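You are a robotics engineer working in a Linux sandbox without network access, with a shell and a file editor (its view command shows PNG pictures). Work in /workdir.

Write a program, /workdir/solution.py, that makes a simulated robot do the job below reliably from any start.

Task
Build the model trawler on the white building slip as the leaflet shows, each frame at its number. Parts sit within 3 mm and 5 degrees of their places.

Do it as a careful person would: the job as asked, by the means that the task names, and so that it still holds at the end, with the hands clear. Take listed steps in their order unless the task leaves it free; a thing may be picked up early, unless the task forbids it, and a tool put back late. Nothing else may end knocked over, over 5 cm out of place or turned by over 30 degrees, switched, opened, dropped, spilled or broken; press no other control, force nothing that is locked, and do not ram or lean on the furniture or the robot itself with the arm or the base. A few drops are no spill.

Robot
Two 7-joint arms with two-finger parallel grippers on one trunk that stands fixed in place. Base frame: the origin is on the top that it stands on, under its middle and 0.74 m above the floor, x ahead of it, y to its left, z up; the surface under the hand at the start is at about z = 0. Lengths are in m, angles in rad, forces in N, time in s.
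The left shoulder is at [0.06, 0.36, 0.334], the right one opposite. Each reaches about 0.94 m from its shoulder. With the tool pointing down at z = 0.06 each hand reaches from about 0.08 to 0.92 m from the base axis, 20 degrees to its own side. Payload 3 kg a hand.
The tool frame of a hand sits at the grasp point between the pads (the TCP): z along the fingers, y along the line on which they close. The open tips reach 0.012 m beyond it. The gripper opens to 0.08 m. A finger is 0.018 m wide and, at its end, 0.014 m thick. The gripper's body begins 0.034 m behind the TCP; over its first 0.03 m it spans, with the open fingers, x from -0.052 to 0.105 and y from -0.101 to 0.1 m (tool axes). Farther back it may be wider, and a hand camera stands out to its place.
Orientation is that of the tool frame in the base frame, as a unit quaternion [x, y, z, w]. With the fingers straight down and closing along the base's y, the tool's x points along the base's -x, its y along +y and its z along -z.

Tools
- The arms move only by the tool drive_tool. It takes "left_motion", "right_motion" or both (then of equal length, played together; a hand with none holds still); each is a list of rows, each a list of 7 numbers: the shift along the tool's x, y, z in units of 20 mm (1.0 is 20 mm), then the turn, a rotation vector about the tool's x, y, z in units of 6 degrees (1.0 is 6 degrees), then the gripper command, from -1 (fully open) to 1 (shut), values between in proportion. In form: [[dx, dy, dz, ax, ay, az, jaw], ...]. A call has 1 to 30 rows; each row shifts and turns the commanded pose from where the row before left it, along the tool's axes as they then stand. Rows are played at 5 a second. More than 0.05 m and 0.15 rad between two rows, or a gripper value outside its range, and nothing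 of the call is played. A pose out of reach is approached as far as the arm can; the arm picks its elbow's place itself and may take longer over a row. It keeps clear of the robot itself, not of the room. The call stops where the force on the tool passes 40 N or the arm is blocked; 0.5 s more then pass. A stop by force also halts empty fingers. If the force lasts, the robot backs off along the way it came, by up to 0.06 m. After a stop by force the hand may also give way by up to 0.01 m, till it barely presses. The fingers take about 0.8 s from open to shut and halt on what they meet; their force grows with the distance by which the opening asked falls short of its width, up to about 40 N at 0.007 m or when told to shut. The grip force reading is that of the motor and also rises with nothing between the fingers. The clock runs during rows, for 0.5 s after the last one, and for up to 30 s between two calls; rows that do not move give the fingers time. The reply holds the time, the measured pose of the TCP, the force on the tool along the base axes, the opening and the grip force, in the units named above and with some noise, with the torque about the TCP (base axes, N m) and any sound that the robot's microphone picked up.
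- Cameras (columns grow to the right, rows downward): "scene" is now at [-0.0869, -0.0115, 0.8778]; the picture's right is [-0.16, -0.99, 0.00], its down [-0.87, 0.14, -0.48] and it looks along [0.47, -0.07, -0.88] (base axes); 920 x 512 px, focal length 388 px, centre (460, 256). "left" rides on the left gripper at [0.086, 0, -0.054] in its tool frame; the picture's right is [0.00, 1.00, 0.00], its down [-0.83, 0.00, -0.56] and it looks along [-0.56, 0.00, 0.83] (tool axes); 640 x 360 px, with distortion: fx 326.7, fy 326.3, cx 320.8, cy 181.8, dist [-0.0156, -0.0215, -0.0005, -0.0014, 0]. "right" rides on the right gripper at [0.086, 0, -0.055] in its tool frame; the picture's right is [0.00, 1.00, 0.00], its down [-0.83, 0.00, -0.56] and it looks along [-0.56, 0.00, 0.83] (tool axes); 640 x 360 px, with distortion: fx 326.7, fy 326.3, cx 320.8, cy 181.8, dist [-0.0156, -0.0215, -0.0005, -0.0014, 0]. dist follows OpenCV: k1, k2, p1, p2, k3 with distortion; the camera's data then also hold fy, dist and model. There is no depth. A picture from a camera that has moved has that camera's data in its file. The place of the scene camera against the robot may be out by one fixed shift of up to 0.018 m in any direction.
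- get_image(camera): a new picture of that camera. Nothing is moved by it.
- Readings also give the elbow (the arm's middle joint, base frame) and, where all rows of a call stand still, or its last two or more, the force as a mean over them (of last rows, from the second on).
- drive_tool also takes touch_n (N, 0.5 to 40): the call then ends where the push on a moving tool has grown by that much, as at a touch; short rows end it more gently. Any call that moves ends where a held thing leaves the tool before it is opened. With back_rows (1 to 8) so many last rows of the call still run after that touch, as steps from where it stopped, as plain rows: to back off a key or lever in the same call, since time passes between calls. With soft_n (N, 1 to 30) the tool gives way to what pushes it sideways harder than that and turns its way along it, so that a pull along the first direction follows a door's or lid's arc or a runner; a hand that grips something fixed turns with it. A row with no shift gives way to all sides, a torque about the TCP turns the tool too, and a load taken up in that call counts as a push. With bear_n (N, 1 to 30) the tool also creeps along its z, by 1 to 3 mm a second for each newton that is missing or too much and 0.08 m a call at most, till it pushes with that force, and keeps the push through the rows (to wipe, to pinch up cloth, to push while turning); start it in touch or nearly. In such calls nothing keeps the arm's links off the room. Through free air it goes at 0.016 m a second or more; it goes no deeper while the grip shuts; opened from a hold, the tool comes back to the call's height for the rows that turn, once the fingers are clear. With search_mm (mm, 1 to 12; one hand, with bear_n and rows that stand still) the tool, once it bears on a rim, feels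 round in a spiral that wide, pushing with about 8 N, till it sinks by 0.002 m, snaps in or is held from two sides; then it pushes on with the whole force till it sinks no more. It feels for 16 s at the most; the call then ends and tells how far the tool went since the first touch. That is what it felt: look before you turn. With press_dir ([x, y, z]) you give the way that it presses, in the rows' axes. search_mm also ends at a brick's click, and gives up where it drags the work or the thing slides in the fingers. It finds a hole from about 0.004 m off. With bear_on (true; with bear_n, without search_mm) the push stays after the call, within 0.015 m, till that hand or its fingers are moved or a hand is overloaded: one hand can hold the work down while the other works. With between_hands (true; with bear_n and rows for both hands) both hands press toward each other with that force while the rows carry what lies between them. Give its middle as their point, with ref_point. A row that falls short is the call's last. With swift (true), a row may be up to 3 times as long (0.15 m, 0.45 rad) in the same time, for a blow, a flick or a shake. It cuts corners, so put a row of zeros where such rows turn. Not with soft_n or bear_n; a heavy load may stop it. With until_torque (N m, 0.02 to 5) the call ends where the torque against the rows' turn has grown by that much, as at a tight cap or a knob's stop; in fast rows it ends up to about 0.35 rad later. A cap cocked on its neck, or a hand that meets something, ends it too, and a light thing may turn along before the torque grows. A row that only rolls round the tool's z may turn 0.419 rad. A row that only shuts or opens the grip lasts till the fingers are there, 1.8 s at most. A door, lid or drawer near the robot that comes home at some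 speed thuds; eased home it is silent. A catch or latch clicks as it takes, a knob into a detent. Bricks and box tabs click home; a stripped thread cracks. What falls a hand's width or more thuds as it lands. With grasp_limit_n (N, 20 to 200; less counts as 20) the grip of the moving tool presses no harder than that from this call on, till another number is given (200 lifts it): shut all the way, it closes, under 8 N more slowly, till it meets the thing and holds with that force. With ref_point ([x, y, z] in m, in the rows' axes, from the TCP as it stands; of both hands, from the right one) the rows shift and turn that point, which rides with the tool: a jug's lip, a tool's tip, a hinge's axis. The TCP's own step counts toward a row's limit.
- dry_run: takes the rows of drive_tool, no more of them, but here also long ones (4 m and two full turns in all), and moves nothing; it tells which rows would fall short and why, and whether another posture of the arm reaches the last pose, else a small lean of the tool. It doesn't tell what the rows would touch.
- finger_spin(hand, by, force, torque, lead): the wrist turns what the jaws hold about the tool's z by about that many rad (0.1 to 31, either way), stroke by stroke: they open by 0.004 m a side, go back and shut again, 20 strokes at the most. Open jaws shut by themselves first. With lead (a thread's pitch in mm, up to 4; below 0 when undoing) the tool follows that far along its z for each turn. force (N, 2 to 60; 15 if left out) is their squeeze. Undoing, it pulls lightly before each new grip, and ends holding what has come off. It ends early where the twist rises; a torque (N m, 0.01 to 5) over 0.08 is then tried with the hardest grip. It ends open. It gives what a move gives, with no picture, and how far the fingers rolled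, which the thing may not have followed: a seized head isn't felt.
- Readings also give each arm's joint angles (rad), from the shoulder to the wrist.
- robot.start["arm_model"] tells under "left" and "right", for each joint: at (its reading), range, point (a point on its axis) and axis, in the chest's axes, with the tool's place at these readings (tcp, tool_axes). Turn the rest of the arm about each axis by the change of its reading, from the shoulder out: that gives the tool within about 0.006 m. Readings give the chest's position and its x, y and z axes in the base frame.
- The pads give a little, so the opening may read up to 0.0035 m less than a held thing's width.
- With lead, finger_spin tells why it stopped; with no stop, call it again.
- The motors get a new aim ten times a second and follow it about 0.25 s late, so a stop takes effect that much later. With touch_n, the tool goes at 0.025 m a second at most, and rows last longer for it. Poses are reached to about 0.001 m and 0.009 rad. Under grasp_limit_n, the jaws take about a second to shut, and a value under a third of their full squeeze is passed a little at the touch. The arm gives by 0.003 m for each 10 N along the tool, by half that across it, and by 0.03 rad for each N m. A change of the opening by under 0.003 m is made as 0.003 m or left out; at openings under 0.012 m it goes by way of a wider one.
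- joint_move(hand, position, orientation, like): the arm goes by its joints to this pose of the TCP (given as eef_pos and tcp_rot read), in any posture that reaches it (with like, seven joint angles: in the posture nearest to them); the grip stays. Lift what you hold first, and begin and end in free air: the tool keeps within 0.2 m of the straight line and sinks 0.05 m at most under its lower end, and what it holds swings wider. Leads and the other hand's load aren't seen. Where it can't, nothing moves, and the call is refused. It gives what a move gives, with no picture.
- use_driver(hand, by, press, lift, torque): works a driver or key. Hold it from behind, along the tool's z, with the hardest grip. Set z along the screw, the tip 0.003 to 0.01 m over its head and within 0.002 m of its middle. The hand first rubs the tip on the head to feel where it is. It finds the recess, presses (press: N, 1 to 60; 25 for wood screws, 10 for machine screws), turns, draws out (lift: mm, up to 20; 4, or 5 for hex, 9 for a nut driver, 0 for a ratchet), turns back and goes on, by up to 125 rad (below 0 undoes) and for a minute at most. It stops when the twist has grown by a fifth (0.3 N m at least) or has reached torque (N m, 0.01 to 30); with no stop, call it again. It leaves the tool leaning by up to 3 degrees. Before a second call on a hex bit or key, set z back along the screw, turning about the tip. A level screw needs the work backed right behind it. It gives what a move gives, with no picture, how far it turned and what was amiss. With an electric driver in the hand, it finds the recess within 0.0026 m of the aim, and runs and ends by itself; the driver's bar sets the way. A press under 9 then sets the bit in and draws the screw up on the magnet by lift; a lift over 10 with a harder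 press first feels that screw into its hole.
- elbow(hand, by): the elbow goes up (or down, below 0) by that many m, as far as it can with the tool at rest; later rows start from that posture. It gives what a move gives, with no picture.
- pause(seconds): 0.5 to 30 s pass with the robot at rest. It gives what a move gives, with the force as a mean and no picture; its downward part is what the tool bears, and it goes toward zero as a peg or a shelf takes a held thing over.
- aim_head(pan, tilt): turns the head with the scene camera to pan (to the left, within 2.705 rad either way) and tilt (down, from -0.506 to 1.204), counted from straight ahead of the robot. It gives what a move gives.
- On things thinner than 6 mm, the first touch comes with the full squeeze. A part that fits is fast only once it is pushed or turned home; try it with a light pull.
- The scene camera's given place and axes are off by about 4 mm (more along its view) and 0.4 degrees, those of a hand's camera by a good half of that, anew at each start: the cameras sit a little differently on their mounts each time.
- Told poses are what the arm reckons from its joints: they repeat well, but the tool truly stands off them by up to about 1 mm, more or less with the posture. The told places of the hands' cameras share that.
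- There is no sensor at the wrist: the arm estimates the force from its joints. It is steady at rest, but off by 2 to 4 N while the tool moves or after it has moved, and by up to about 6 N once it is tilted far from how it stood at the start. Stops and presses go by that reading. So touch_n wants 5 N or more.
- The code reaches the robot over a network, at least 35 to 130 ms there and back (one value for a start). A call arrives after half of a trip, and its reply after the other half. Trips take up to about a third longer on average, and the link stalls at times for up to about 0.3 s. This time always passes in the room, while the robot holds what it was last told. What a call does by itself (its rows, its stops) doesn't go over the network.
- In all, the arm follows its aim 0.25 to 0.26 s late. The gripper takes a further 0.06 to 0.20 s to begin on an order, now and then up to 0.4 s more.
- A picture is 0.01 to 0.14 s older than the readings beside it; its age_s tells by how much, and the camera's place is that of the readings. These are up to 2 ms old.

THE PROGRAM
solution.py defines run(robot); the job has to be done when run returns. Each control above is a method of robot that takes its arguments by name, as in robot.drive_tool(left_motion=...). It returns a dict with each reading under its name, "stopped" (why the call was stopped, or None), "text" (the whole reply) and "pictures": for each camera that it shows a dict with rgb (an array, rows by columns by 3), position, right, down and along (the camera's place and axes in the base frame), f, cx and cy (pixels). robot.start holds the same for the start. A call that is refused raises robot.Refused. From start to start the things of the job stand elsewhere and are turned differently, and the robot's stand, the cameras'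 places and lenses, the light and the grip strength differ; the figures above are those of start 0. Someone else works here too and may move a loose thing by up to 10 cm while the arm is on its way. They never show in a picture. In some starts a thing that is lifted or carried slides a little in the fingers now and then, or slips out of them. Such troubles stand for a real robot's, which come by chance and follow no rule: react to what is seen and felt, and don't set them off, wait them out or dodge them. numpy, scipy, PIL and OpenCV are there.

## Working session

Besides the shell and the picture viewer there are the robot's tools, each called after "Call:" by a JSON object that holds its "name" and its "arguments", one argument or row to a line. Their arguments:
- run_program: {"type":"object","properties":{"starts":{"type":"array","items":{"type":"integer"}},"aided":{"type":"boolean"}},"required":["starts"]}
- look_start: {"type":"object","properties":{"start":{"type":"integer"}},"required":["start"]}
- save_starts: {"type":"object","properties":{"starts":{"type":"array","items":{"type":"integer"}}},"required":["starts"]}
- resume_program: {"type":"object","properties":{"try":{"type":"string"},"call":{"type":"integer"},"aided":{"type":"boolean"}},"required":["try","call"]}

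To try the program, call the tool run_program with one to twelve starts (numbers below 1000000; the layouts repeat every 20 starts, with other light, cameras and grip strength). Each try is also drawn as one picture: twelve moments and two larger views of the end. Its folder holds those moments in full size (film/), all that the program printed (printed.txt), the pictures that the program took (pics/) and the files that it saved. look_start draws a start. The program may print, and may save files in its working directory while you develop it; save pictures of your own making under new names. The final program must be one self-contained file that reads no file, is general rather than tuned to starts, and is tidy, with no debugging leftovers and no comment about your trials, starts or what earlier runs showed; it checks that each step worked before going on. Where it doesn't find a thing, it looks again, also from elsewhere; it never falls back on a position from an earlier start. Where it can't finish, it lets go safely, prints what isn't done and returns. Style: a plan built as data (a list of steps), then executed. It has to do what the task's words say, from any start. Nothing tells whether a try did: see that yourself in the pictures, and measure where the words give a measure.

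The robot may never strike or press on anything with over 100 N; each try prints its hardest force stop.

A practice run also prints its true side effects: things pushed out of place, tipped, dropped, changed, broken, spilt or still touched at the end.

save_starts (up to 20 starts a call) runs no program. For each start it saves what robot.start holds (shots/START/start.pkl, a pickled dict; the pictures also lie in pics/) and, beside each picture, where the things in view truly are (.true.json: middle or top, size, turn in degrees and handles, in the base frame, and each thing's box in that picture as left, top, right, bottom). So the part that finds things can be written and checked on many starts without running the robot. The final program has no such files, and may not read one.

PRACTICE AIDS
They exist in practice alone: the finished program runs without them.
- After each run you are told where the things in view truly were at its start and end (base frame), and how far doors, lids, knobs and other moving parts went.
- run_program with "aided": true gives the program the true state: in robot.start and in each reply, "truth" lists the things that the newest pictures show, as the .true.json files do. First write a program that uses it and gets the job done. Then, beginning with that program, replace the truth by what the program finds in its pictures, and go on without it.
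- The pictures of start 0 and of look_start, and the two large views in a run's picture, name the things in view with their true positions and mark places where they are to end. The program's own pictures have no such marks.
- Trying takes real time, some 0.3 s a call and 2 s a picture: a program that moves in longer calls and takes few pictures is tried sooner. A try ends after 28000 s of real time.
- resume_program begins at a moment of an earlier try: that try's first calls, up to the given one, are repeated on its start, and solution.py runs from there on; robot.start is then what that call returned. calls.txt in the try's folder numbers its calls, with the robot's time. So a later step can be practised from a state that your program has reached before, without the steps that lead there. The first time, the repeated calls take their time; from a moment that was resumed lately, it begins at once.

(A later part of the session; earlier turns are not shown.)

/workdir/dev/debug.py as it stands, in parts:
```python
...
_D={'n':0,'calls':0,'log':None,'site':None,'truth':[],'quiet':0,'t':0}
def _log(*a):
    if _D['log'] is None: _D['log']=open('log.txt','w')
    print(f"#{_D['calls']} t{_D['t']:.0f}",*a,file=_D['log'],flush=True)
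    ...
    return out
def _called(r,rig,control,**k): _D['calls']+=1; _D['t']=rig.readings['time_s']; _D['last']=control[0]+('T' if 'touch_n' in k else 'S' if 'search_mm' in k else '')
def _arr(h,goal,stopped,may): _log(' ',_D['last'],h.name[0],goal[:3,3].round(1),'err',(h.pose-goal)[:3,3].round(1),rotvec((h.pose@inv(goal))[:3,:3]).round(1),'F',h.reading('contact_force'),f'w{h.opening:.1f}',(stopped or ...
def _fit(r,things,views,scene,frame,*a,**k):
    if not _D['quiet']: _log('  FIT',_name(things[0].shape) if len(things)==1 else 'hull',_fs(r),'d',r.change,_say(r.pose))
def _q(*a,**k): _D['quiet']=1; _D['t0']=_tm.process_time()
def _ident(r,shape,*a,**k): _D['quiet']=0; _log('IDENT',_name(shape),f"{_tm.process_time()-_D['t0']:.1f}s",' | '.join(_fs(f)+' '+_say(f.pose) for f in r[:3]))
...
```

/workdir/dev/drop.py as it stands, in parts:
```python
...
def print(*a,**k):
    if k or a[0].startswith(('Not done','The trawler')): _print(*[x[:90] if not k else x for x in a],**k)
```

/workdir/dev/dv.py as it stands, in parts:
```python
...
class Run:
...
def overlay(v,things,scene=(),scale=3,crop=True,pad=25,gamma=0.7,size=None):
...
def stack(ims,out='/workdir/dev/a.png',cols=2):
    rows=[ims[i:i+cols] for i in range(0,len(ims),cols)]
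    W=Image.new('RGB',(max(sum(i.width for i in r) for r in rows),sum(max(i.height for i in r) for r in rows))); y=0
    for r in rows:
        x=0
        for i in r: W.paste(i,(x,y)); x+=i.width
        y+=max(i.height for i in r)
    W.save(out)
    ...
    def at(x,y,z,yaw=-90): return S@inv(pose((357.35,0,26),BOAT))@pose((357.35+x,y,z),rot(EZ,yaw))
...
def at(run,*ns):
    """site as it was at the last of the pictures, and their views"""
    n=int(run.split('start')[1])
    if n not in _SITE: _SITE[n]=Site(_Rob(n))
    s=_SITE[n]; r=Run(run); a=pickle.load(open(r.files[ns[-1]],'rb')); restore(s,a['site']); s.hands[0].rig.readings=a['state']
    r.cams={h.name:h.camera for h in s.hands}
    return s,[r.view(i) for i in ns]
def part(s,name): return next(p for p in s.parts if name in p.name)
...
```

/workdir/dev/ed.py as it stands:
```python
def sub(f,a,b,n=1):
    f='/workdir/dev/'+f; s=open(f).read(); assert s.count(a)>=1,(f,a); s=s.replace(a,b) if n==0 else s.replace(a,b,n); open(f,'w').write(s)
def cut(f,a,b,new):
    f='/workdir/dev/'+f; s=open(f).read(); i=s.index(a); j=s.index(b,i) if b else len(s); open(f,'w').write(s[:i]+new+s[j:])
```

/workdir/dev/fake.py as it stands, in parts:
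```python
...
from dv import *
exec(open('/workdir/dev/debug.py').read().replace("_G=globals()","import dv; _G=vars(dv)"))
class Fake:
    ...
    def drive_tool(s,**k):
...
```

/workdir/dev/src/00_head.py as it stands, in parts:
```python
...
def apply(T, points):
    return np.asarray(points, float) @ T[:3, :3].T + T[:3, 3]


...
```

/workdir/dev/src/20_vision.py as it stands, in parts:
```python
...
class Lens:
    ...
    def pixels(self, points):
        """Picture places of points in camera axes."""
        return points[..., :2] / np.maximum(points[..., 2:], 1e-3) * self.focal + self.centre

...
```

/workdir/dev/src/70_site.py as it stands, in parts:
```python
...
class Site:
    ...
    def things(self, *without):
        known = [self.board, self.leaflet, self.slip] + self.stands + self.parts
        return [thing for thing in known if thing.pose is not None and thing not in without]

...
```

Call:
{"name": "resume_program", "arguments": {
  "try": "016_start44",
  "call": 593
}}

```text
start 44: the program ran to its end; ended at 1025 s after 1 calls; force stops 1, the hardest at 145 N; side effects: trawler frame7 is still touched; picture: runs/017_start44/film.png
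truly, at the start (base frame, m): plywood keel middle [0.269, 0.082, 0.044], turned -90.0 degrees; hull frame middle [0.357, 0.36, 0.042], turned 0.0 degrees; hull frame middle [0.297, -0.18, 0.038], turned 0.0 degrees; hull frame middle [0.477, 0.36, 0.036], turned 0.0 degrees; hull frame middle [0.417, -0.18, 0.036], turned 0.0 degrees; hull frame middle [0.297, 0.36, 0.036], turned 0.0 degrees; hull frame middle [0.357, -0.18, 0.036], turned 0.0 degrees; hull frame middle [0.417, 0.36, 0.037], turned 0.0 degrees; brown stringer middle [0.217, 0.225, 0.02], turned -90.0 degrees; aft deck middle [0.475, 0.19, 0.031], turned -90.0 degrees; fore deck middle [0.475, -0.009, 0.02], turned -90.0 degrees; trawler wheelhouse middle [0.38, -0.303, 0.026], turned 115.0 degrees; trawler mast middle [0.487, -0.225, 0.055], turned -90.0 degrees; leaflet middle [0.642, 0.09, 0.133], turned -90.0 degrees; building slip middle [0.357, 0.1, 0.023], turned -90.0 degrees; trawler kit board middle [0.357, 0.09, 0.025], turned -90.0 degrees
truly, at the end (base frame, m): plywood keel middle [0.359, 0.083, 0.06], turned -90.0 degrees; hull frame middle [0.358, 0.21, 0.068], turned -92.0 degrees; hull frame middle [0.359, 0.17, 0.064], turned 83.0 degrees; hull frame middle [0.429, 0.184, 0.015], turned 21.0 degrees; hull frame middle [0.359, 0.09, 0.062], turned 89.0 degrees; hull frame middle [0.359, 0.05, 0.062], turned 90.0 degrees; hull frame middle [0.359, 0.01, 0.062], turned 90.0 degrees; hull frame middle [0.199, -0.273, 0.012], turned -144.0 degrees; brown stringer middle [0.216, 0.226, 0.02], turned -90.0 degrees; brown stringer middle [0.217, -0.045, 0.02], turned -90.0 degrees; aft deck middle [0.475, 0.19, 0.031], turned -90.0 degrees; fore deck middle [0.475, -0.009, 0.02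], turned -90.0 degrees; trawler wheelhouse middle [0.38, -0.303, 0.026], turned 114.0 degrees; trawler mast middle [0.488, -0.225, 0.055], turned -90.0 degrees; trawler kit board middle [0.357, 0.09, 0.025], turned -90.0 degrees; building slip middle [0.359, 0.1, 0.023], turned -90.0 degrees
None 0.0 time_s: 1025.1
left_eef_pos: [0.2218, -0.2598, 0.0289]
left_tcp_rot: [0.984, -0.036, -0.172, -0.004]
left_contact_force: [3.7, 1.0, 5.2]
left_mean force: [2.99, 0.32, 2.88]
left_wrist_torque: [-0.07, 0.31, -0.05]
left_width: 0.0
left_grip_force: 28.1
left_joint angles: [1.154, 0.796, 0.11, 1.698, 0.
```

```bash
cd /workdir && cat > solution.py <<'E'
def run(robot):
    print(robot.start['stopped'], robot.start['text'][-400:])
E
grep -n "^#\(39[0-9]\|40[0-9]\|41[0-3]\|42[6-9]\|43[0-2]\) " runs/016_start44/log.txt | grep -v "FIT\|LOAD" | sed 's/  */ /g' | cut -c1-140
```

```text
537:#390 t637 grip (16,) 15.9 0.0 F [ 1.2 0.2 -2.1]
538:#391 t640 d l [388.9 73.8 315.1] err [-0.2 -0. 0.5] [-0.1 -0.1 -0. ] F [ 1.7 -0.1 -1.4] w15.9 
539:#391 t640 PLAN_PUT 20.0
540:#392 t642 j l [330. 350.1 639.1] err [0. 0.3 0.2] [ 0. -0.2 -0. ] F [ 3.4 0.3 -0.6] w15.9 
541:#393 t645 j r [363.3 76.1 203.6] err [0.2 0.5 0.4] [0.1 0.1 0. ] F [-1. -3.1 2.6] w3.2 
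542:#394 t648 j r [348.9 170.9 148.3] err [-0.2 -0.5 -0.4] [ 0.1 -0.1 0.2] F [ 0.1 -0.2 -0.3] w3.2 
543:#395 t648 SNAP 120 right seat TRUE frame 2 d[-1.4 0.5 -0.2] yaw 90.0 tilt 4 TRUE keel d[-0.1 -0.4 0.1] yaw -90.0 tilt 4
546:#395 t648 SITS_AS_GRIPPED True
549:#396 t651 dT r [352.6 170.1 132. ] err [-0.4 -0.1 -0.3] [ 0.1 -0.2 -0.2] F [ 0.6 0.2 -0.2] w3.2 
550:#397 t655 dT r [349.1 170.2 81.6] err [0.5 0.4 1.3] [ 0.1 -0.3 -0.3] F [1.3 0. 3.3] w3.2 
551:#397 t655 INSERT True
552:#397 t655 >> let_go
553:#398 t656 d r [345.4 170.6 82.6] err [ 0.6 -0.1 -0.7] [ 0.1 -0. -0.1] F [ 4.1 -0.4 -1.3] w3.2 
554:#399 t657 grip (np.float64(20.0),) 20.3 0.2 F [ 1.5 -0.6 -1.4]
555:#400 t659 d r [345.4 170.6 119.1] err [ 0.4 0.2 -0.7] [ 0.1 -0. -0.1] F [-0.3 -0.3 -1. ] w20.3 
556:#401 t659 SNAP 121 right seat TRUE frame 2 d[-0.3 1.2 -0.5] yaw 90.0 tilt 0 TRUE keel d[-0.5 0.7 0.2] yaw -90.0 tilt 0
560:#401 t659 IS_SEATED True
561:#401 t659 === STEP frame 3
562:#401 t659 PLAN frame 3 [478.5 361.2 59.8] yaw -179.9 tilt 0.1 left at [ 0. -17. -5.] x [-0. 1. 0.] z [ 0. 0. -1.] cost 0.85 open 30.0
563:#402 t662 j r [337.7 -89.6 378.8] err [ 0.4 -0.3 0.3] [-0. -0.2 -0.1] F [ 1.5 -0.2 -1.2] w20.3 
564:#403 t664 j r [ 330. -349.9 639.1] err [-0.8 -0.3 -0.4] [-0. -0.2 -0.1] F [1.9 0.5 0. ] w20.3 
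565:#404 t667 j l [404. 364.4 367.1] err [0.1 0.1 0.3] [-0.1 0.2 0.2] F [ 1.5 0. -0.6] w15.9 
566:#405 t670 j l [478.5 378.2 94.8] err [ 0.6 -0.1 0. ] [-0.3 0.1 0.1] F [ 2.4 -1.6 -0.3] w15.9 
567:#406 t671 grip (np.float64(30.0),) 29.9 0.1 F [ 2.3 -1.4 -0.4]
568:#407 t671 SNAP 122 left pick_up TRUE frame 3 d[-1.5 -1.2 0.2] yaw 0.0 tilt 0 TRUE keel d[-0.4 0.6 0.1] yaw -90.0 tilt 0
570:#408 t674 dT l [477. 377.5 54.8] err [ 0. -0.2 0.3] [-0.1 -0.1 0.3] F [ 1. -0.2 0.6] w29.9 
571:#409 t675 grip (0,) 3.5 36.0 F [ 2.6 -1.4 0.8]
572:#410 t678 d l [477. 377.5 143.3] err [-0.3 0.2 0.8] [-0.1 -0.1 -0.2] F [ 2.2 0. -0.5] w3.5 
573:#410 t678 PLAN_PUT 28.0
574:#411 t680 j l [416.9 230. 162.7] err [-0.2 -0.6 0.5] [0.2 0.1 0.1] F [1.8 1.2 0. ] w3.5 
575:#411 t680 >> DROP0.6
576:#412 t682 d l [407.5 207. 165.6] err [-0.1 0.4 -0.2] [ 0.2 -0. 0.1] F [1.6 0.3 0.5] w7.0 
577:#413 t683 grip (18,) 18.0 0.1 F [ 2.3 0.3 -0.6]
578:#413 t683 !!TROUBLE test drop
579:#413 t683 === STEP frame 3
600:#426 t705 grip (np.float64(74.0),) 73.7 0.0 F [ 2.1 0.9 -0.2]
601:#427 t705 SNAP 127 left pick_up TRUE frame 3 d[ 0.2 -0.1 -1.5] yaw 21.0 tilt 70 TRUE keel d[0.3 0.1 0.2] yaw -90.0 tilt 0
603:#428 t708 dT l [442.7 198.6 56.8] err [-0.3 -0.5 0.1] [ 0.2 -0.1 0. ] F [2.6 0.6 0.2] w73.7 
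604:#429 t711 dT l [442.7 198.6 50.8] err [-0.3 -0.3 0.7] [ 0.2 -0.1 0. ] F [1.2 0.9 0.3] w73.7 eft hand): the force on the tool changed by 
605:#430 t712 d l [442.4 198.3 52. ] err [-0.1 -0.1 -0.5] [0. 0. 0.] F [1.3 0.6 0.4] w73.7 
606:#431 t713 grip (0,) 0.0 27.7 F [ 2.1 0.8 -1.1]
607:#432 t715 grip (np.float64(74.0),) 74.2 0.0 F [ 2.9 0. -1.2]
608:#432 t715 !!TROUBLE the fingers did not close on the frame 3 as planned
609:#432 t715 === STEP frame 3
```

Call:
{"name": "resume_program", "arguments": {
  "try": "016_start44",
  "call": 593
}}

```text
start 44: the program ran to its end; ended at 1024 s after 0 calls; force stops 0; side effects: trawler board is still touched; picture: runs/018_start44/film.png
truly, at the start (base frame, m): plywood keel middle [0.269, 0.082, 0.044], turned -90.0 degrees; hull frame middle [0.357, 0.36, 0.042], turned 0.0 degrees; hull frame middle [0.297, -0.18, 0.038], turned 0.0 degrees; hull frame middle [0.477, 0.36, 0.036], turned 0.0 degrees; hull frame middle [0.417, -0.18, 0.036], turned 0.0 degrees; hull frame middle [0.297, 0.36, 0.036], turned 0.0 degrees; hull frame middle [0.357, -0.18, 0.036], turned 0.0 degrees; hull frame middle [0.417, 0.36, 0.037], turned 0.0 degrees; brown stringer middle [0.217, 0.225, 0.02], turned -90.0 degrees; aft deck middle [0.475, 0.19, 0.031], turned -90.0 degrees; fore deck middle [0.475, -0.009, 0.02], turned -90.0 degrees; trawler wheelhouse middle [0.38, -0.303, 0.026], turned 115.0 degrees; trawler mast middle [0.487, -0.225, 0.055], turned -90.0 degrees; leaflet middle [0.642, 0.09, 0.133], turned -90.0 degrees; building slip middle [0.357, 0.1, 0.023], turned -90.0 degrees; trawler kit board middle [0.357, 0.09, 0.025], turned -90.0 degrees
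truly, at the end (base frame, m): plywood keel middle [0.359, 0.083, 0.06], turned -90.0 degrees; hull frame middle [0.358, 0.21, 0.068], turned -92.0 degrees; hull frame middle [0.359, 0.17, 0.064], turned 83.0 degrees; hull frame middle [0.429, 0.184, 0.015], turned 5.0 degrees; hull frame middle [0.359, 0.09, 0.062], turned 89.0 degrees; hull frame middle [0.359, 0.05, 0.062], turned 90.0 degrees; hull frame middle [0.359, 0.01, 0.062], turned 90.0 degrees; hull frame middle [0.209, -0.259, 0.012], turned -127.0 degrees; brown stringer middle [0.216, 0.226, 0.02], turned -90.0 degrees; brown stringer middle [0.217, -0.045, 0.02], turned -90.0 degrees; aft deck middle [0.475, 0.19, 0.031], turned -90.0 degrees; fore deck middle [0.475, -0.009, 0.02], turned -90.0 degrees; trawler wheelhouse middle [0.38, -0.303, 0.026], turned 114.0 degrees; trawler mast middle [0.488, -0.225, 0.055], turned -90.0 degrees; trawler kit board middle [0.357, 0.09, 0.025], turned -90.0 degrees; building slip middle [0.359, 0.1, 0.023], turned -90.0 degrees
None .5]
right_wrist_torque: [0.15, 0.27, -0.3]
right_width: 0.0606
right_grip_force: 0.1
right_joint angles: [0.052, -0.712, -0.009, 1.902, -0.002, 1.951, -1.527]
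right_elbow: [-0.084, -0.368, 0.6271]
left joints allow a turn about the tool's z of: [2.094, -4.538]
chest position: [0.0, 0.0001, 0.3341]
chest axes: [[1.0, 0.0, 0.0], [0.0, 1.0, 0.0], [0.0, 0.0, 1.0]]
stops so far: 1, the hardest at 145 N
```

```bash
cd /workdir && cat > solution.py <<'E'
def run(robot):
    print('before:', robot.start['text'][-45:])
    r=robot.drive_tool(left_motion=[[0,0,0,0,0,0,1]])
    print('after:', r['stopped'], r['text'][-45:])
E
cd dev; python3 - <<'E'
from ed import *
sub('debug.py',"def _called(r,rig,control,**k): _D['calls']+=1;","""def _called(r,rig,control,**k):
    s=[l for l in rig.readings.get('text','').split('\\n') if l.startswith('stops so far')]
    if s and s!=_D.get('stops'): _D['stops']=s; _log('!!TROUBLE FORCESTOP in next call',control,s[0],r)
    _D['calls']+=1;""")
E
```

```text
(no output)
```

Call:
{"name": "resume_program", "arguments": {
  "try": "016_start44",
  "call": 430
}}

```text
start 44: the program ran to its end; ended at 713 s after 1 calls; force stops 1, the hardest at 145 N; side effects: none; picture: runs/019_start44/film.png
truly, at the start (base frame, m): plywood keel middle [0.269, 0.082, 0.044], turned -90.0 degrees; hull frame middle [0.357, 0.36, 0.042], turned 0.0 degrees; hull frame middle [0.297, -0.18, 0.038], turned 0.0 degrees; hull frame middle [0.477, 0.36, 0.036], turned 0.0 degrees; hull frame middle [0.417, -0.18, 0.036], turned 0.0 degrees; hull frame middle [0.297, 0.36, 0.036], turned 0.0 degrees; hull frame middle [0.357, -0.18, 0.036], turned 0.0 degrees; hull frame middle [0.417, 0.36, 0.037], turned 0.0 degrees; brown stringer middle [0.217, 0.225, 0.02], turned -90.0 degrees; aft deck middle [0.475, 0.19, 0.031], turned -90.0 degrees; fore deck middle [0.475, -0.009, 0.02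], turned -90.0 degrees; trawler wheelhouse middle [0.38, -0.303, 0.026], turned 115.0 degrees; trawler mast middle [0.487, -0.225, 0.055], turned -90.0 degrees; leaflet middle [0.642, 0.09, 0.133], turned -90.0 degrees; building slip middle [0.357, 0.1, 0.023], turned -90.0 degrees; trawler kit board middle [0.357, 0.09, 0.025], turned -90.0 degrees
truly, at the end (base frame, m): plywood keel middle [0.359, 0.083, 0.06], turned -90.0 degrees; hull frame middle [0.358, 0.21, 0.068], turned -92.0 degrees; hull frame middle [0.358, 0.17, 0.064], turned 82.0 degrees; hull frame middle [0.429, 0.187, 0.015], turned -10.0 degrees; hull frame middle [0.417, -0.18, 0.036], turned 0.0 degrees; hull frame middle [0.297, 0.36, 0.036], turned 0.0 degrees; hull frame middle [0.357, -0.18, 0.036], turned 0.0 degrees; hull frame middle [0.417, 0.36, 0.037], turned 0.0 degrees; brown stringer middle [0.217, 0.225, 0.02], turned -90.0 degrees; brown stringer middle [0.217, -0.045, 0.02], turned -90.0 degrees; aft deck middle [0.475, 0.19, 0.031], turned -90.0 degrees; fore deck middle [0.475, -0.009, 0.02], turned -90.0 degrees; trawler wheelhouse middle [0.38, -0.303, 0.026], turned 115.0 degrees; trawler mast middle [0.488, -0.225, 0.055], turned -90.0 degrees; building slip middle [0.359, 0.1, 0.023], turned -90.0 degrees; trawler kit board middle [0.357, 0.09, 0.025], turned -90.0 degrees
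before: , 1.0]]
stops so far: 1, the hardest at 145 N
after: None , 1.0]]
stops so far: 1, the hardest at 145 N
```

```bash
cd /workdir && grep "^#\(5[4-9]\|6[0-9]\|70\|11[0-9]\|37[0-9]\|38[0-9]\) " runs/016_start44/log.txt | grep -v "FIT\|LOAD\|IDENT\|SNAP\|RELAY" | sed 's/  */ /g' | cut -c1-150; awk '{print $1, $2-p, $4; p=$2}' runs/016_start44/calls.txt | sed -n '56,70p;376,392p' | tr '\n' ';'
```

```text
#55 t118 dT l [393.4 89.4 42.2] err [ 0.8 -0.1 -0.1] [-0. -0.1 0. ] F [ 1.4 0.6 -0.6] w80.0 
#56 t121 dT l [393.4 89.4 36.2] err [ 0.8 -0.2 4. ] [-0. -0.1 0. ] F [ 1.8 -1.2 -0.5] w80.0 ft hand): the force on the tool changed by as much
#57 t121 d l [394.2 89.2 40.7] err [ 0. 0.1 -0.5] [0. 0. 0.] F [ 1.8 -1.1 -0.8] w80.0 
#58 t122 grip (0,) 58.6 35.7 F [ 1.1 -1.2 1. ]
#59 t124 d l [393.9 89.5 96.9] err [-0.4 0.1 0.7] [-0.1 -0.1 0. ] F [ 1. 0.5 -1.6] w58.6 
#59 t124 PLAN_PUT None
#59 t124 >> hand_over
#60 t128 j l [346.1 -3.3 273.1] err [-0.3 0.1 0. ] [0.1 0.2 0.3] F [ 2.2 -0.1 -0.7] w58.6 
#61 t129 grip (80.0,) 80.0 0.0 F [ 1.7 0.3 -1.2]
#62 t131 j r [ 389.7 -195.3 508.8] err [-0.5 0.4 -0.4] [-0.4 0.2 0.1] F [-0.3 -2.4 1.3] w80.0 
#63 t132 j r [448.8 -40.7 298.4] err [-0.2 0.2 -0.1] [0.1 0.3 0.1] F [ 1.6 -4. 3.7] w80.0 
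#66 t135 grip (24.0,) 24.4 0.0 F [ 1.3 -3.9 3.8]
#67 t139 dT r [413.5 3.7 266.8] err [-0.1 0.6 -0.5] [0.1 0. 0. ] F [-1. -4.9 4.4] w24.4 
#68 t140 grip (0,) 4.6 36.3 F [ 1. -4.5 3.9]
#69 t141 grip (72,) 71.6 0.0 F [ 1.1 0.1 -0.3]
#70 t143 d l [336.8 29. 328.7] err [-0.4 0.4 0.2] [-0.1 -0. 0.2] F [ 2.4 -0.6 0.1] w71.6 
#70 t143 PLAN_PUT 44.0
#110 t231 j l [ 296.7 -196.6 94.9] err [ 0.1 0. -0.1] [ 0.1 -0.2 -0.2] F [ 2.3 1.3 -0.2] w71.6 
#111 t232 grip (np.float64(30.0),) 29.6 0.1 F [ 2.4 0.4 -0.7]
#113 t235 dT l [ 297. -197.8 55.1] err [ 0.4 0.1 -0.8] [-0. -0.2 -0. ] F [ 1.2 1. -0.3] w29.6 
#114 t236 grip (0,) 4.1 36.1 F [ 0.8 0.3 -0.3]
#115 t239 d l [ 297. -197.8 138.1] err [-0.1 -0.1 -1. ] [-0.1 -0.1 -0. ] F [ 2.4 0.1 -2.5] w4.1 
#115 t239 PLAN_PUT 28.0
#116 t241 j l [330.3 -41.2 193.7] err [0.2 0.4 0.1] [-0.2 0.2 0.1] F [ 1. -1.8 0.1] w4.1 
#117 t242 j l [363.2 114.3 170.8] err [-0. 0.4 0.1] [ 0.1 0.1 -0. ] F [ 1.8 0.1 -0.4] w4.1 
#117 t242 >> DROP0.8
#118 t243 d l [368.4 138.6 173.3] err [ 0.1 -0.3 -0.2] [ 0.1 0.1 -0. ] F [ 0.3 -1.7 0.1] w8.1 
#119 t244 grip (18,) 18.0 0.0 F [ 0.2 -1.9 0.2]
#119 t244 !!TROUBLE test drop
#119 t244 === STEP frame 2
#370 t598 j l [305.3 113.7 226. ] err [-0.5 -0.1 -0.2] [-0. -0.2 -0.2] F [2.6 0.7 0.4] w80.0 
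#371 t599 j l [262.6 80.7 163.6] err [-0.3 0.5 0. ] [ 0.3 -0.1 0.2] F [2.1 1. 0.9] w80.0 
#373 t601 j l [248.9 82.6 202.4] err [0.4 0.3 0.7] [-0. -0.1 0.2] F [ 2.8 -0.4 -2.2] w80.0 
#374 t603 j l [235.3 83.7 161.1] err [-0.3 -0. -0.1] [ 0.2 -0.1 0.3] F [ 2.2 -1.1 0.2] w80.0 
#375 t603 PLAN frame 2 [256.9 69.6 10.7] yaw -55.6 tilt 1.0 left at [ 0. 12. -40.] x [ 0. -0.83 -0.55] z [ 0. -0.55 0.83] cost 1.00 open 30.0
#376 t610 j l [246.8 62.2 91. ] err [ 0. -0.3 0. ] [-0.1 0.2 -0.2] F [1.5 0.6 0. ] w80.0 
#377 t611 grip (np.float64(30.0),) 29.9 0.1 F [ 1.4 0.6 -0.1]
#379 t614 dT l [246.9 61.7 50.6] err [0. 0. 0.5] [-0.1 0.2 -0. ] F [2.4 0. 0.7] w29.9 
#380 t615 grip (0,) 4.1 36.0 F [ 2.4 -0.1 0.5]
#381 t618 d l [246.9 61.7 134.4] err [-0.5 0.5 0.6] [-0.1 0.2 -0. ] F [ 2.1 -1. -0.4] w4.1 
#381 t618 PLAN_PUT None
#381 t618 >> hand_over
#382 t624 j l [382.5 18.3 282. ] err [-0. -0.1 0.6] [-0. -0.1 0.1] F [ 1.1 0.3 -1.9] w4.1 
#383 t625 grip (80.0,) 80.0 0.1 F [ 0.3 0.7 -0.7]
#384 t629 j r [384.1 -83. 259.5] err [-0.7 0.3 -0.3] [-0.1 -0.2 -0.3] F [ 1.9 -5.8 5.5] w80.0 
#387 t631 grip (24.0,) 23.5 0.0 F [ 2. -5.8 5.5]
#388 t635 dT r [377.6 -18.3 258.6] err [ 0.2 -0.9 0.1] [-0.1 -0.3 -0.1] F [ 1.1 -5.5 4.9] w23.5 
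#389 t636 grip (0,) 3.5 36.0 F [ 3.6 -5.4 4.6]
56 2.2 drive_tool;57 0.7 drive_tool;58 1.1 drive_tool;59 2 drive_tool;60 3.6 joint_move;61 0.7 drive_tool;62 1.8 joint_move;63 1.6 joint_move;64 0 get_image;65 0.1 get_image;66 2.7 drive_tool;67 3.8 drive_tool;68 1.1 drive_tool;69 1.1 drive_tool;70 2.3 drive_tool;376 6.7 joint_move;377 1.3 drive_tool;378 0.1 get_image;379 2.8 drive_tool;380 1.4 drive_tool;381 2.8 drive_tool;382 5.9 joint_move;383 1.5 drive_tool;384 3.9 joint_move;385 0.1 get_image;386 0.1 get_image;387 2 drive_tool;388 3.8 drive_tool;389 1.1 drive_tool;390 1 drive_tool;391 2.3 drive_tool;392 2.7 joint_move;
```

```bash
cd /workdir && cat > solution.py <<'E'
def run(robot):
    print('before:', robot.start['text'][-45:])
    r=robot.drive_tool(right_motion=[[0,0,0,0,0,0,1]])
    print('after:', r['stopped'], r['text'][-45:])
E
grep "^#\(2[89]\|3[0-9]\|40\|9[6-9]\|10[0-5]\) " runs/016_start44/log.txt | grep -v "FIT\|LOAD\|IDENT\|SNAP\|RELAY" | sed 's/  */ /g' | cut -c1-130
```

```text
#28 t43 === STEP find_missing
#28 t43 === STEP keel
#28 t43 PLAN keel [268.6 100.2 69.9] yaw -90.0 tilt 0.1 right at [ 8. 0. -12.] x [ 1. -0. 0.] z [ 0. 0. -1.] cost 0.00 open 30.0
#29 t75 j l [330. 350.1 639.1] err [-0.3 0.1 0.4] [ 0. -0.2 -0.1] F [ 2. -0.9 -2.4] w80.0 
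#30 t77 j r [ 344.7 -225.1 503.6] err [ 0.1 0.3 -0.2] [0. 0. 0.1] F [ 0. -0.1 0.5] w80.0 
#31 t79 j r [283.9 -18.3 233.1] err [-0.1 -0.2 0.5] [ 0.1 -0.1 -0. ] F [ 0.7 -0.7 -0.2] w80.0 
#32 t80 j r [268.6 92.2 97.9] err [-0.3 -0.1 0. ] [-0.2 -0.1 0.1] F [ 0.9 -0.2 -0.3] w80.0 
#33 t82 grip (np.float64(30.0),) 30.2 0.0 F [ 0.8 -0.2 -0.4]
#35 t84 dT r [268.9 93.1 58. ] err [ 0.1 -0.1 -0.7] [-0.2 -0.1 0.1] F [ 1.1 0.5 -0.2] w30.2 
#36 t86 grip (0,) 4.1 36.0 F [1.2 0.6 0.1]
#37 t88 d r [268.9 93.1 124. ] err [-0.4 -0.2 -1. ] [-0.2 -0.1 0.1] F [ 1.6 0.4 -2.8] w4.1 
#37 t88 PLAN_PUT 44.0
#38 t89 j r [353.9 92.4 124.2] err [ 0.3 0. -0.6] [-0.1 -0.1 0. ] F [ 0.1 0. -0.8] w4.1 
#38 t89 >> DROP1.0
#39 t90 d r [353.9 92.4 124.2] err [-0. 0.2 -0.4] [ 0. -0.2 0. ] F [ 0.5 -0.1 0. ] w8.1 
#40 t91 grip (18,) 18.0 0.0 F [ 0.5 -0.2 0. ]
#40 t91 !!TROUBLE test drop
#40 t91 === STEP keel
#96 t203 j r [378.9 209.9 161.6] err [-0.4 0.1 0.4] [ 0.2 -0. 0.1] F [ 1.9 0.7 -1.8] w4.1 
#97 t203 SITS_AS_GRIPPED True
#98 t206 dT r [381.5 209.7 121. ] err [-0. 0.1 -0.1] [0.2 0. 0.2] F [ 0.8 -0.4 0.5] w3.8 
#99 t208 dT r [378.8 209.7 78.6] err [ 1.8 0.1 25.4] [0.2 0. 0.2] F [1.4 1.5 0.2] w3.8 ght hand): the force on the tool changed by
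#100 t213 dS r [378.8 210.2 80.2] err [0. 0. 0.] [0. 0. 0.] F [ 2.3 -0.6 -0.1] w3.8 ght hand): it sank and bears again, or is held
#101 t214 d r [378.9 210.2 81.7] err [-0.3 0.1 -0.2] [0. 0. 0.] F [ 1.7 -0.1 -1.3] w3.8 
#102 t215 dT r [377. 210.2 51.8] err [ 1.7 0.3 28.4] [0. 0. 0.] F [ 1.9 0.1 -0.8] w3.8 ght hand): the force on the tool changed by
#102 t215 INSERT True
#102 t215 >> let_go
#103 t217 d r [375.5 210.5 81.6] err [-0.2 -0.6 -0.1] [-0.1 -0.1 0.1] F [ 1.8 -0.1 -1.3] w3.8 
#104 t218 grip (np.float64(20.0),) 19.7 0.1 F [ 1.8 -0.1 -2. ]
#105 t220 d r [375.5 210.5 127.3] err [-0.2 -0.2 0.2] [-0.1 -0.1 0.1] F [ 0.9 0. -1.7] w19.7 
```

Call:
{"name": "resume_program", "arguments": {
  "try": "016_start44",
  "call": 67
}}

```text
start 44: the program ran to its end; ended at 140 s after 1 calls; force stops 1, the hardest at 145 N; side effects: trawler keel is still touched; picture: runs/020_start44/film.png
truly, at the start (base frame, m): plywood keel middle [0.269, 0.082, 0.044], turned -90.0 degrees; hull frame middle [0.357, 0.36, 0.042], turned 0.0 degrees; hull frame middle [0.297, -0.18, 0.038], turned 0.0 degrees; hull frame middle [0.477, 0.36, 0.036], turned 0.0 degrees; hull frame middle [0.417, -0.18, 0.036], turned 0.0 degrees; hull frame middle [0.297, 0.36, 0.036], turned 0.0 degrees; hull frame middle [0.357, -0.18, 0.036], turned 0.0 degrees; hull frame middle [0.417, 0.36, 0.037], turned 0.0 degrees; brown stringer middle [0.217, 0.225, 0.02], turned -90.0 degrees; aft deck middle [0.475, 0.19, 0.031], turned -90.0 degrees; fore deck middle [0.475, -0.009, 0.02], turned -90.0 degrees; trawler wheelhouse middle [0.38, -0.303, 0.026], turned 115.0 degrees; trawler mast middle [0.487, -0.225, 0.055], turned -90.0 degrees; leaflet middle [0.642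, 0.09, 0.133], turned -90.0 degrees; building slip middle [0.357, 0.1, 0.023], turned -90.0 degrees; trawler kit board middle [0.357, 0.09, 0.025], turned -90.0 degrees
truly, at the end (base frame, m): plywood keel middle [0.343, -0.013, 0.267], turned -156.0 degrees; hull frame middle [0.357, 0.36, 0.042], turned 0.0 degrees; hull frame middle [0.297, -0.18, 0.038], turned 0.0 degrees; hull frame middle [0.477, 0.36, 0.036], turned 0.0 degrees; hull frame middle [0.417, -0.18, 0.036], turned 0.0 degrees; hull frame middle [0.297, 0.36, 0.036], turned 0.0 degrees; hull frame middle [0.357, -0.18, 0.036], turned 0.0 degrees; hull frame middle [0.417, 0.36, 0.037], turned 0.0 degrees; brown stringer middle [0.217, 0.225, 0.02], turned -90.0 degrees; aft deck middle [0.475, 0.19, 0.031], turned -90.0 degrees; fore deck middle [0.475, -0.009, 0.02], turned -90.0 degrees; trawler wheelhouse middle [0.38, -0.303, 0.026], turned 115.0 degrees; trawler mast middle [0.487, -0.225, 0.055], turned -90.0 degrees; building slip middle [0.359, 0.1, 0.023], turned -90.0 degrees; trawler kit board middle [0.357, 0.09, 0.025], turned -90.0 degrees; leaflet middle [0.642, 0.09, 0.133], turned -90.0 degrees
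before: , 1.0]]
stops so far: 1, the hardest at 145 N
after: None , 1.0]]
stops so far: 1, the hardest at 145 N
```

```bash
cd /workdir && cat > solution.py <<'E'
def run(robot):
    print('before:', robot.start['text'][-45:])
    r=robot.drive_tool(left_motion=[[0,0,0,0,0,0,1]])
    print('after:', r['stopped'], r['text'][-45:])
E
```

```text
(no output)
```

Call:
{"name": "resume_program", "arguments": {
  "try": "016_start44",
  "call": 57
}}

```text
start 44: the program ran to its end; ended at 123 s after 1 calls; force stops 1, the hardest at 145 N; side effects: trawler slip is still touched; trawler keel is still touched; picture: runs/021_start44/film.png
truly, at the start (base frame, m): plywood keel middle [0.269, 0.082, 0.044], turned -90.0 degrees; hull frame middle [0.357, 0.36, 0.042], turned 0.0 degrees; hull frame middle [0.297, -0.18, 0.038], turned 0.0 degrees; hull frame middle [0.477, 0.36, 0.036], turned 0.0 degrees; hull frame middle [0.417, -0.18, 0.036], turned 0.0 degrees; hull frame middle [0.297, 0.36, 0.036], turned 0.0 degrees; hull frame middle [0.357, -0.18, 0.036], turned 0.0 degrees; hull frame middle [0.417, 0.36, 0.037], turned 0.0 degrees; brown stringer middle [0.217, 0.225, 0.02], turned -90.0 degrees; aft deck middle [0.475, 0.19, 0.031], turned -90.0 degrees; fore deck middle [0.475, -0.009, 0.02], turned -90.0 degrees; trawler wheelhouse middle [0.38, -0.303, 0.026], turned 115.0 degrees; trawler mast middle [0.487, -0.225, 0.055], turned -90.0 degrees; leaflet middle [0.642, 0.09, 0.133], turned -90.0 degrees; building slip middle [0.357, 0.1, 0.023], turned -90.0 degrees; trawler kit board middle [0.357, 0.09, 0.025], turned -90.0 degrees
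truly, at the end (base frame, m): plywood keel middle [0.396, 0.083, 0.032], turned -90.0 degrees; hull frame middle [0.357, 0.36, 0.042], turned 0.0 degrees; hull frame middle [0.297, -0.18, 0.038], turned 0.0 degrees; hull frame middle [0.477, 0.36, 0.036], turned 0.0 degrees; hull frame middle [0.417, -0.18, 0.036], turned 0.0 degrees; hull frame middle [0.297, 0.36, 0.036], turned 0.0 degrees; hull frame middle [0.357, -0.18, 0.036], turned 0.0 degrees; hull frame middle [0.417, 0.36, 0.037], turned 0.0 degrees; brown stringer middle [0.217, 0.225, 0.02], turned -90.0 degrees; brown stringer middle [0.217, -0.045, 0.02], turned -90.0 degrees; aft deck middle [0.475, 0.19, 0.031], turned -90.0 degrees; fore deck middle [0.475, -0.009, 0.02], turned -90.0 degrees; trawler wheelhouse middle [0.38, -0.303, 0.026], turned 115.0 degrees; trawler mast middle [0.487, -0.225, 0.055], turned -90.0 degrees; building slip middle [0.359, 0.1, 0.023], turned -90.0 degrees; trawler kit board middle [0.357, 0.09, 0.025], turned -90.0 degrees
before:  0.0, 0.0], [0.0, 1.0, 0.0], [0.0, 0.0, 1.0]]
after: stopped in row 1 (left hand): the force on the tool passed its limit at 145 N (the readings are from after the stop); the commanded pose is now the measured one ); the commanded pose is now the measured one
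```

```bash
cd /workdir && cat > solution.py <<'E'
def run(robot):
    for w in range(77,50,-3):
        r=robot.drive_tool(left_motion=[[0,0,0,0,0,0,1-w/40]])
        print(w,r['time_s'],r['left_width'],r['left_grip_force'],r['left_contact_force'],r['left_eef_pos'],(r['stopped'] or '')[40:90])
E
grep "^#\(4[6-9]\|5[0-4]\) " runs/016_start44/log.txt | grep "IDENT\|PLAN\|TRUE\|FIT keel" | sed 's/  */ /g' | cut -c1-170
```

```text
#46 t99 SNAP 15 right check_board TRUE keel d[ 40.8 -0.9 -79.6] yaw -90.0 tilt 106
#48 t101 SNAP 16 right examine TRUE keel d[ 40.8 -0.9 -79.6] yaw -90.0 tilt 106
#50 t104 SNAP 17 right examine TRUE keel d[ 40.8 -0.9 -79.6] yaw -90.0 tilt 106
#50 t104 IDENT keel 1.9s s0.62 m1.00 n785 [420.9 100.2 24. ] yaw -89.9 tilt 77.7 | s0.58 m1.00 n735 [420.8 100.3 23.7] yaw -89.9 tilt 78.2 | s0.48 m0.97 n727 [420.7 80.2 
#50 t104 FIT keel s0.50 m0.97 n717 d [-0.01 -0. -0.04 0. 0. 0.03] [395. 97.7 29.6] yaw 0.0 tilt 0.0
#50 t104 PLAN keel [420.9 100.2 24. ] yaw -89.9 tilt 77.7 left at [ 10. -12. -30.] x [-1. 0. 0.] z [0. 1. 0.] cost 0.00 open 80.0
#54 t115 SNAP 18 left pick_up TRUE keel d[-0.1 -0.7 0.4] yaw -90.0 tilt 106
#54 t115 FIT keel s0.70 m1.00 n379 d [-0.78 -0.75 0.16 -0.08 0.05 0.01] [394.3 81.9 29.7] yaw 0.0 tilt 0.1
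```

Call:
{"name": "resume_program", "arguments": {
  "try": "016_start44",
  "call": 57
}}

```text
start 44: the program ran to its end; ended at 132 s after 9 calls; force stops 0; side effects: trawler slip is still touched; trawler keel is still touched; picture: runs/022_start44/film.png
truly, at the start (base frame, m): plywood keel middle [0.269, 0.082, 0.044], turned -90.0 degrees; hull frame middle [0.357, 0.36, 0.042], turned 0.0 degrees; hull frame middle [0.297, -0.18, 0.038], turned 0.0 degrees; hull frame middle [0.477, 0.36, 0.036], turned 0.0 degrees; hull frame middle [0.417, -0.18, 0.036], turned 0.0 degrees; hull frame middle [0.297, 0.36, 0.036], turned 0.0 degrees; hull frame middle [0.357, -0.18, 0.036], turned 0.0 degrees; hull frame middle [0.417, 0.36, 0.037], turned 0.0 degrees; brown stringer middle [0.217, 0.225, 0.02], turned -90.0 degrees; aft deck middle [0.475, 0.19, 0.031], turned -90.0 degrees; fore deck middle [0.475, -0.009, 0.02], turned -90.0 degrees; trawler wheelhouse middle [0.38, -0.303, 0.026], turned 115.0 degrees; trawler mast middle [0.487, -0.225, 0.055], turned -90.0 degrees; leaflet middle [0.642, 0.09, 0.133], turned -90.0 degrees; building slip middle [0.357, 0.1, 0.023], turned -90.0 degrees; trawler kit board middle [0.357, 0.09, 0.025], turned -90.0 degrees
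truly, at the end (base frame, m): plywood keel middle [0.393, 0.082, 0.031], turned -90.0 degrees; hull frame middle [0.357, 0.36, 0.042], turned 0.0 degrees; hull frame middle [0.297, -0.18, 0.038], turned 0.0 degrees; hull frame middle [0.477, 0.36, 0.036], turned 0.0 degrees; hull frame middle [0.417, -0.18, 0.036], turned 0.0 degrees; hull frame middle [0.297, 0.36, 0.036], turned 0.0 degrees; hull frame middle [0.357, -0.18, 0.036], turned 0.0 degrees; hull frame middle [0.417, 0.36, 0.037], turned 0.0 degrees; brown stringer middle [0.217, 0.225, 0.02], turned -90.0 degrees; brown stringer middle [0.217, -0.045, 0.02], turned -90.0 degrees; aft deck middle [0.475, 0.19, 0.031], turned -90.0 degrees; fore deck middle [0.475, -0.009, 0.02], turned -90.0 degrees; trawler wheelhouse middle [0.38, -0.303, 0.026], turned 115.0 degrees; trawler mast middle [0.487, -0.225, 0.055], turned -90.0 degrees; building slip middle [0.358, 0.1, 0.023], turned -90.0 degrees; trawler kit board middle [0.357, 0.09, 0.025], turned -90.0 degrees
77 122.7 0.0771 0.0 [1.3, -0.6, -1.3] [0.394, 0.0894, 0.0402] 
74 123.9 0.0739 0.1 [2.2, -1.0, -0.4] [0.394, 0.0894, 0.0403] 
71 125.2 0.0711 0.1 [2.2, -1.2, -0.8] [0.394, 0.0894, 0.0403] 
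68 126.4 0.0679 0.0 [2.2, -1.3, -0.8] [0.394, 0.0894, 0.0403] 
65 127.7 0.0655 1.5 [-0.8, -1.1, -0.2] [0.3932, 0.0891, 0.0408] 
62 129.0 0.0632 2.1 [-2.9, -0.2, 1.6] [0.3924, 0.0899, 0.0404] 
59 130.0 0.0603 4.1 [-4.8, 0.4, 3.5] [0.3909, 0.0892, 0.0408] 
56 131.1 0.0592 20.5 [-4.6, 0.5, 3.9] [0.3911, 0.0896, 0.041] 
53 132.3 0.0589 34.9 [-4.6, 0.3, 3.9] [0.3909, 0.0896, 0.0409]
```

```bash
cd /workdir/dev && export OMP_NUM_THREADS=1 OPENBLAS_NUM_THREADS=1 && cat >> dv.py <<'E'
def truth_of(v,p):
    key=p.name.split()[0 if 'frame' in p.name or 'deck' in p.name else -1]
    return [t for t in v.truth if key in t['name']]
def sheet(cases,cols=3,half=(105,70),scale=2):
    """cases: (run, snap, place or None, part name): crops around the place"""
    ims=[]
    for run,n,place,name in cases:
        s,(v,)=at(run,n); p=part(s,name); place=apply(p.pose,p.shape.middle) if place is None else np.array(place,float)
        k=2 if name in('keel','stringer') or 'stringer' in name or 'deck' in name else 1; h=np.array(half)*k
        c=np.clip(v.pixels(apply(inv(v.pose),place)),h,v.size-h).astype(int); v.name=run[-2:]+' '+v.name
        ims.append(overlay(v,[p],s.things(p),scale=scale/k,crop=(*(c-h),*(c+h))))
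    stack(ims,cols=cols)
E
python3 - <<'E'
from dv import *
sheet([('016_start40',20,None,'keel'),('016_start41',18,None,'keel'),('016_start47',20,None,'keel'),
('016_start47',42,None,'keel'),('016_start41',54,None,'keel'),('016_start43',72,None,'starboard stringer'),
('016_start43',108,None,'fore deck'),('016_start44',228,None,'starboard stringer'),('016_start44',200,None,'frame 3'),
('016_start44',30,(270,80,20),'frame 2'),('016_start42',249,None,'frame 4'),('016_start46',57,None,'frame 3')])
E
```

```text
(no output)
```

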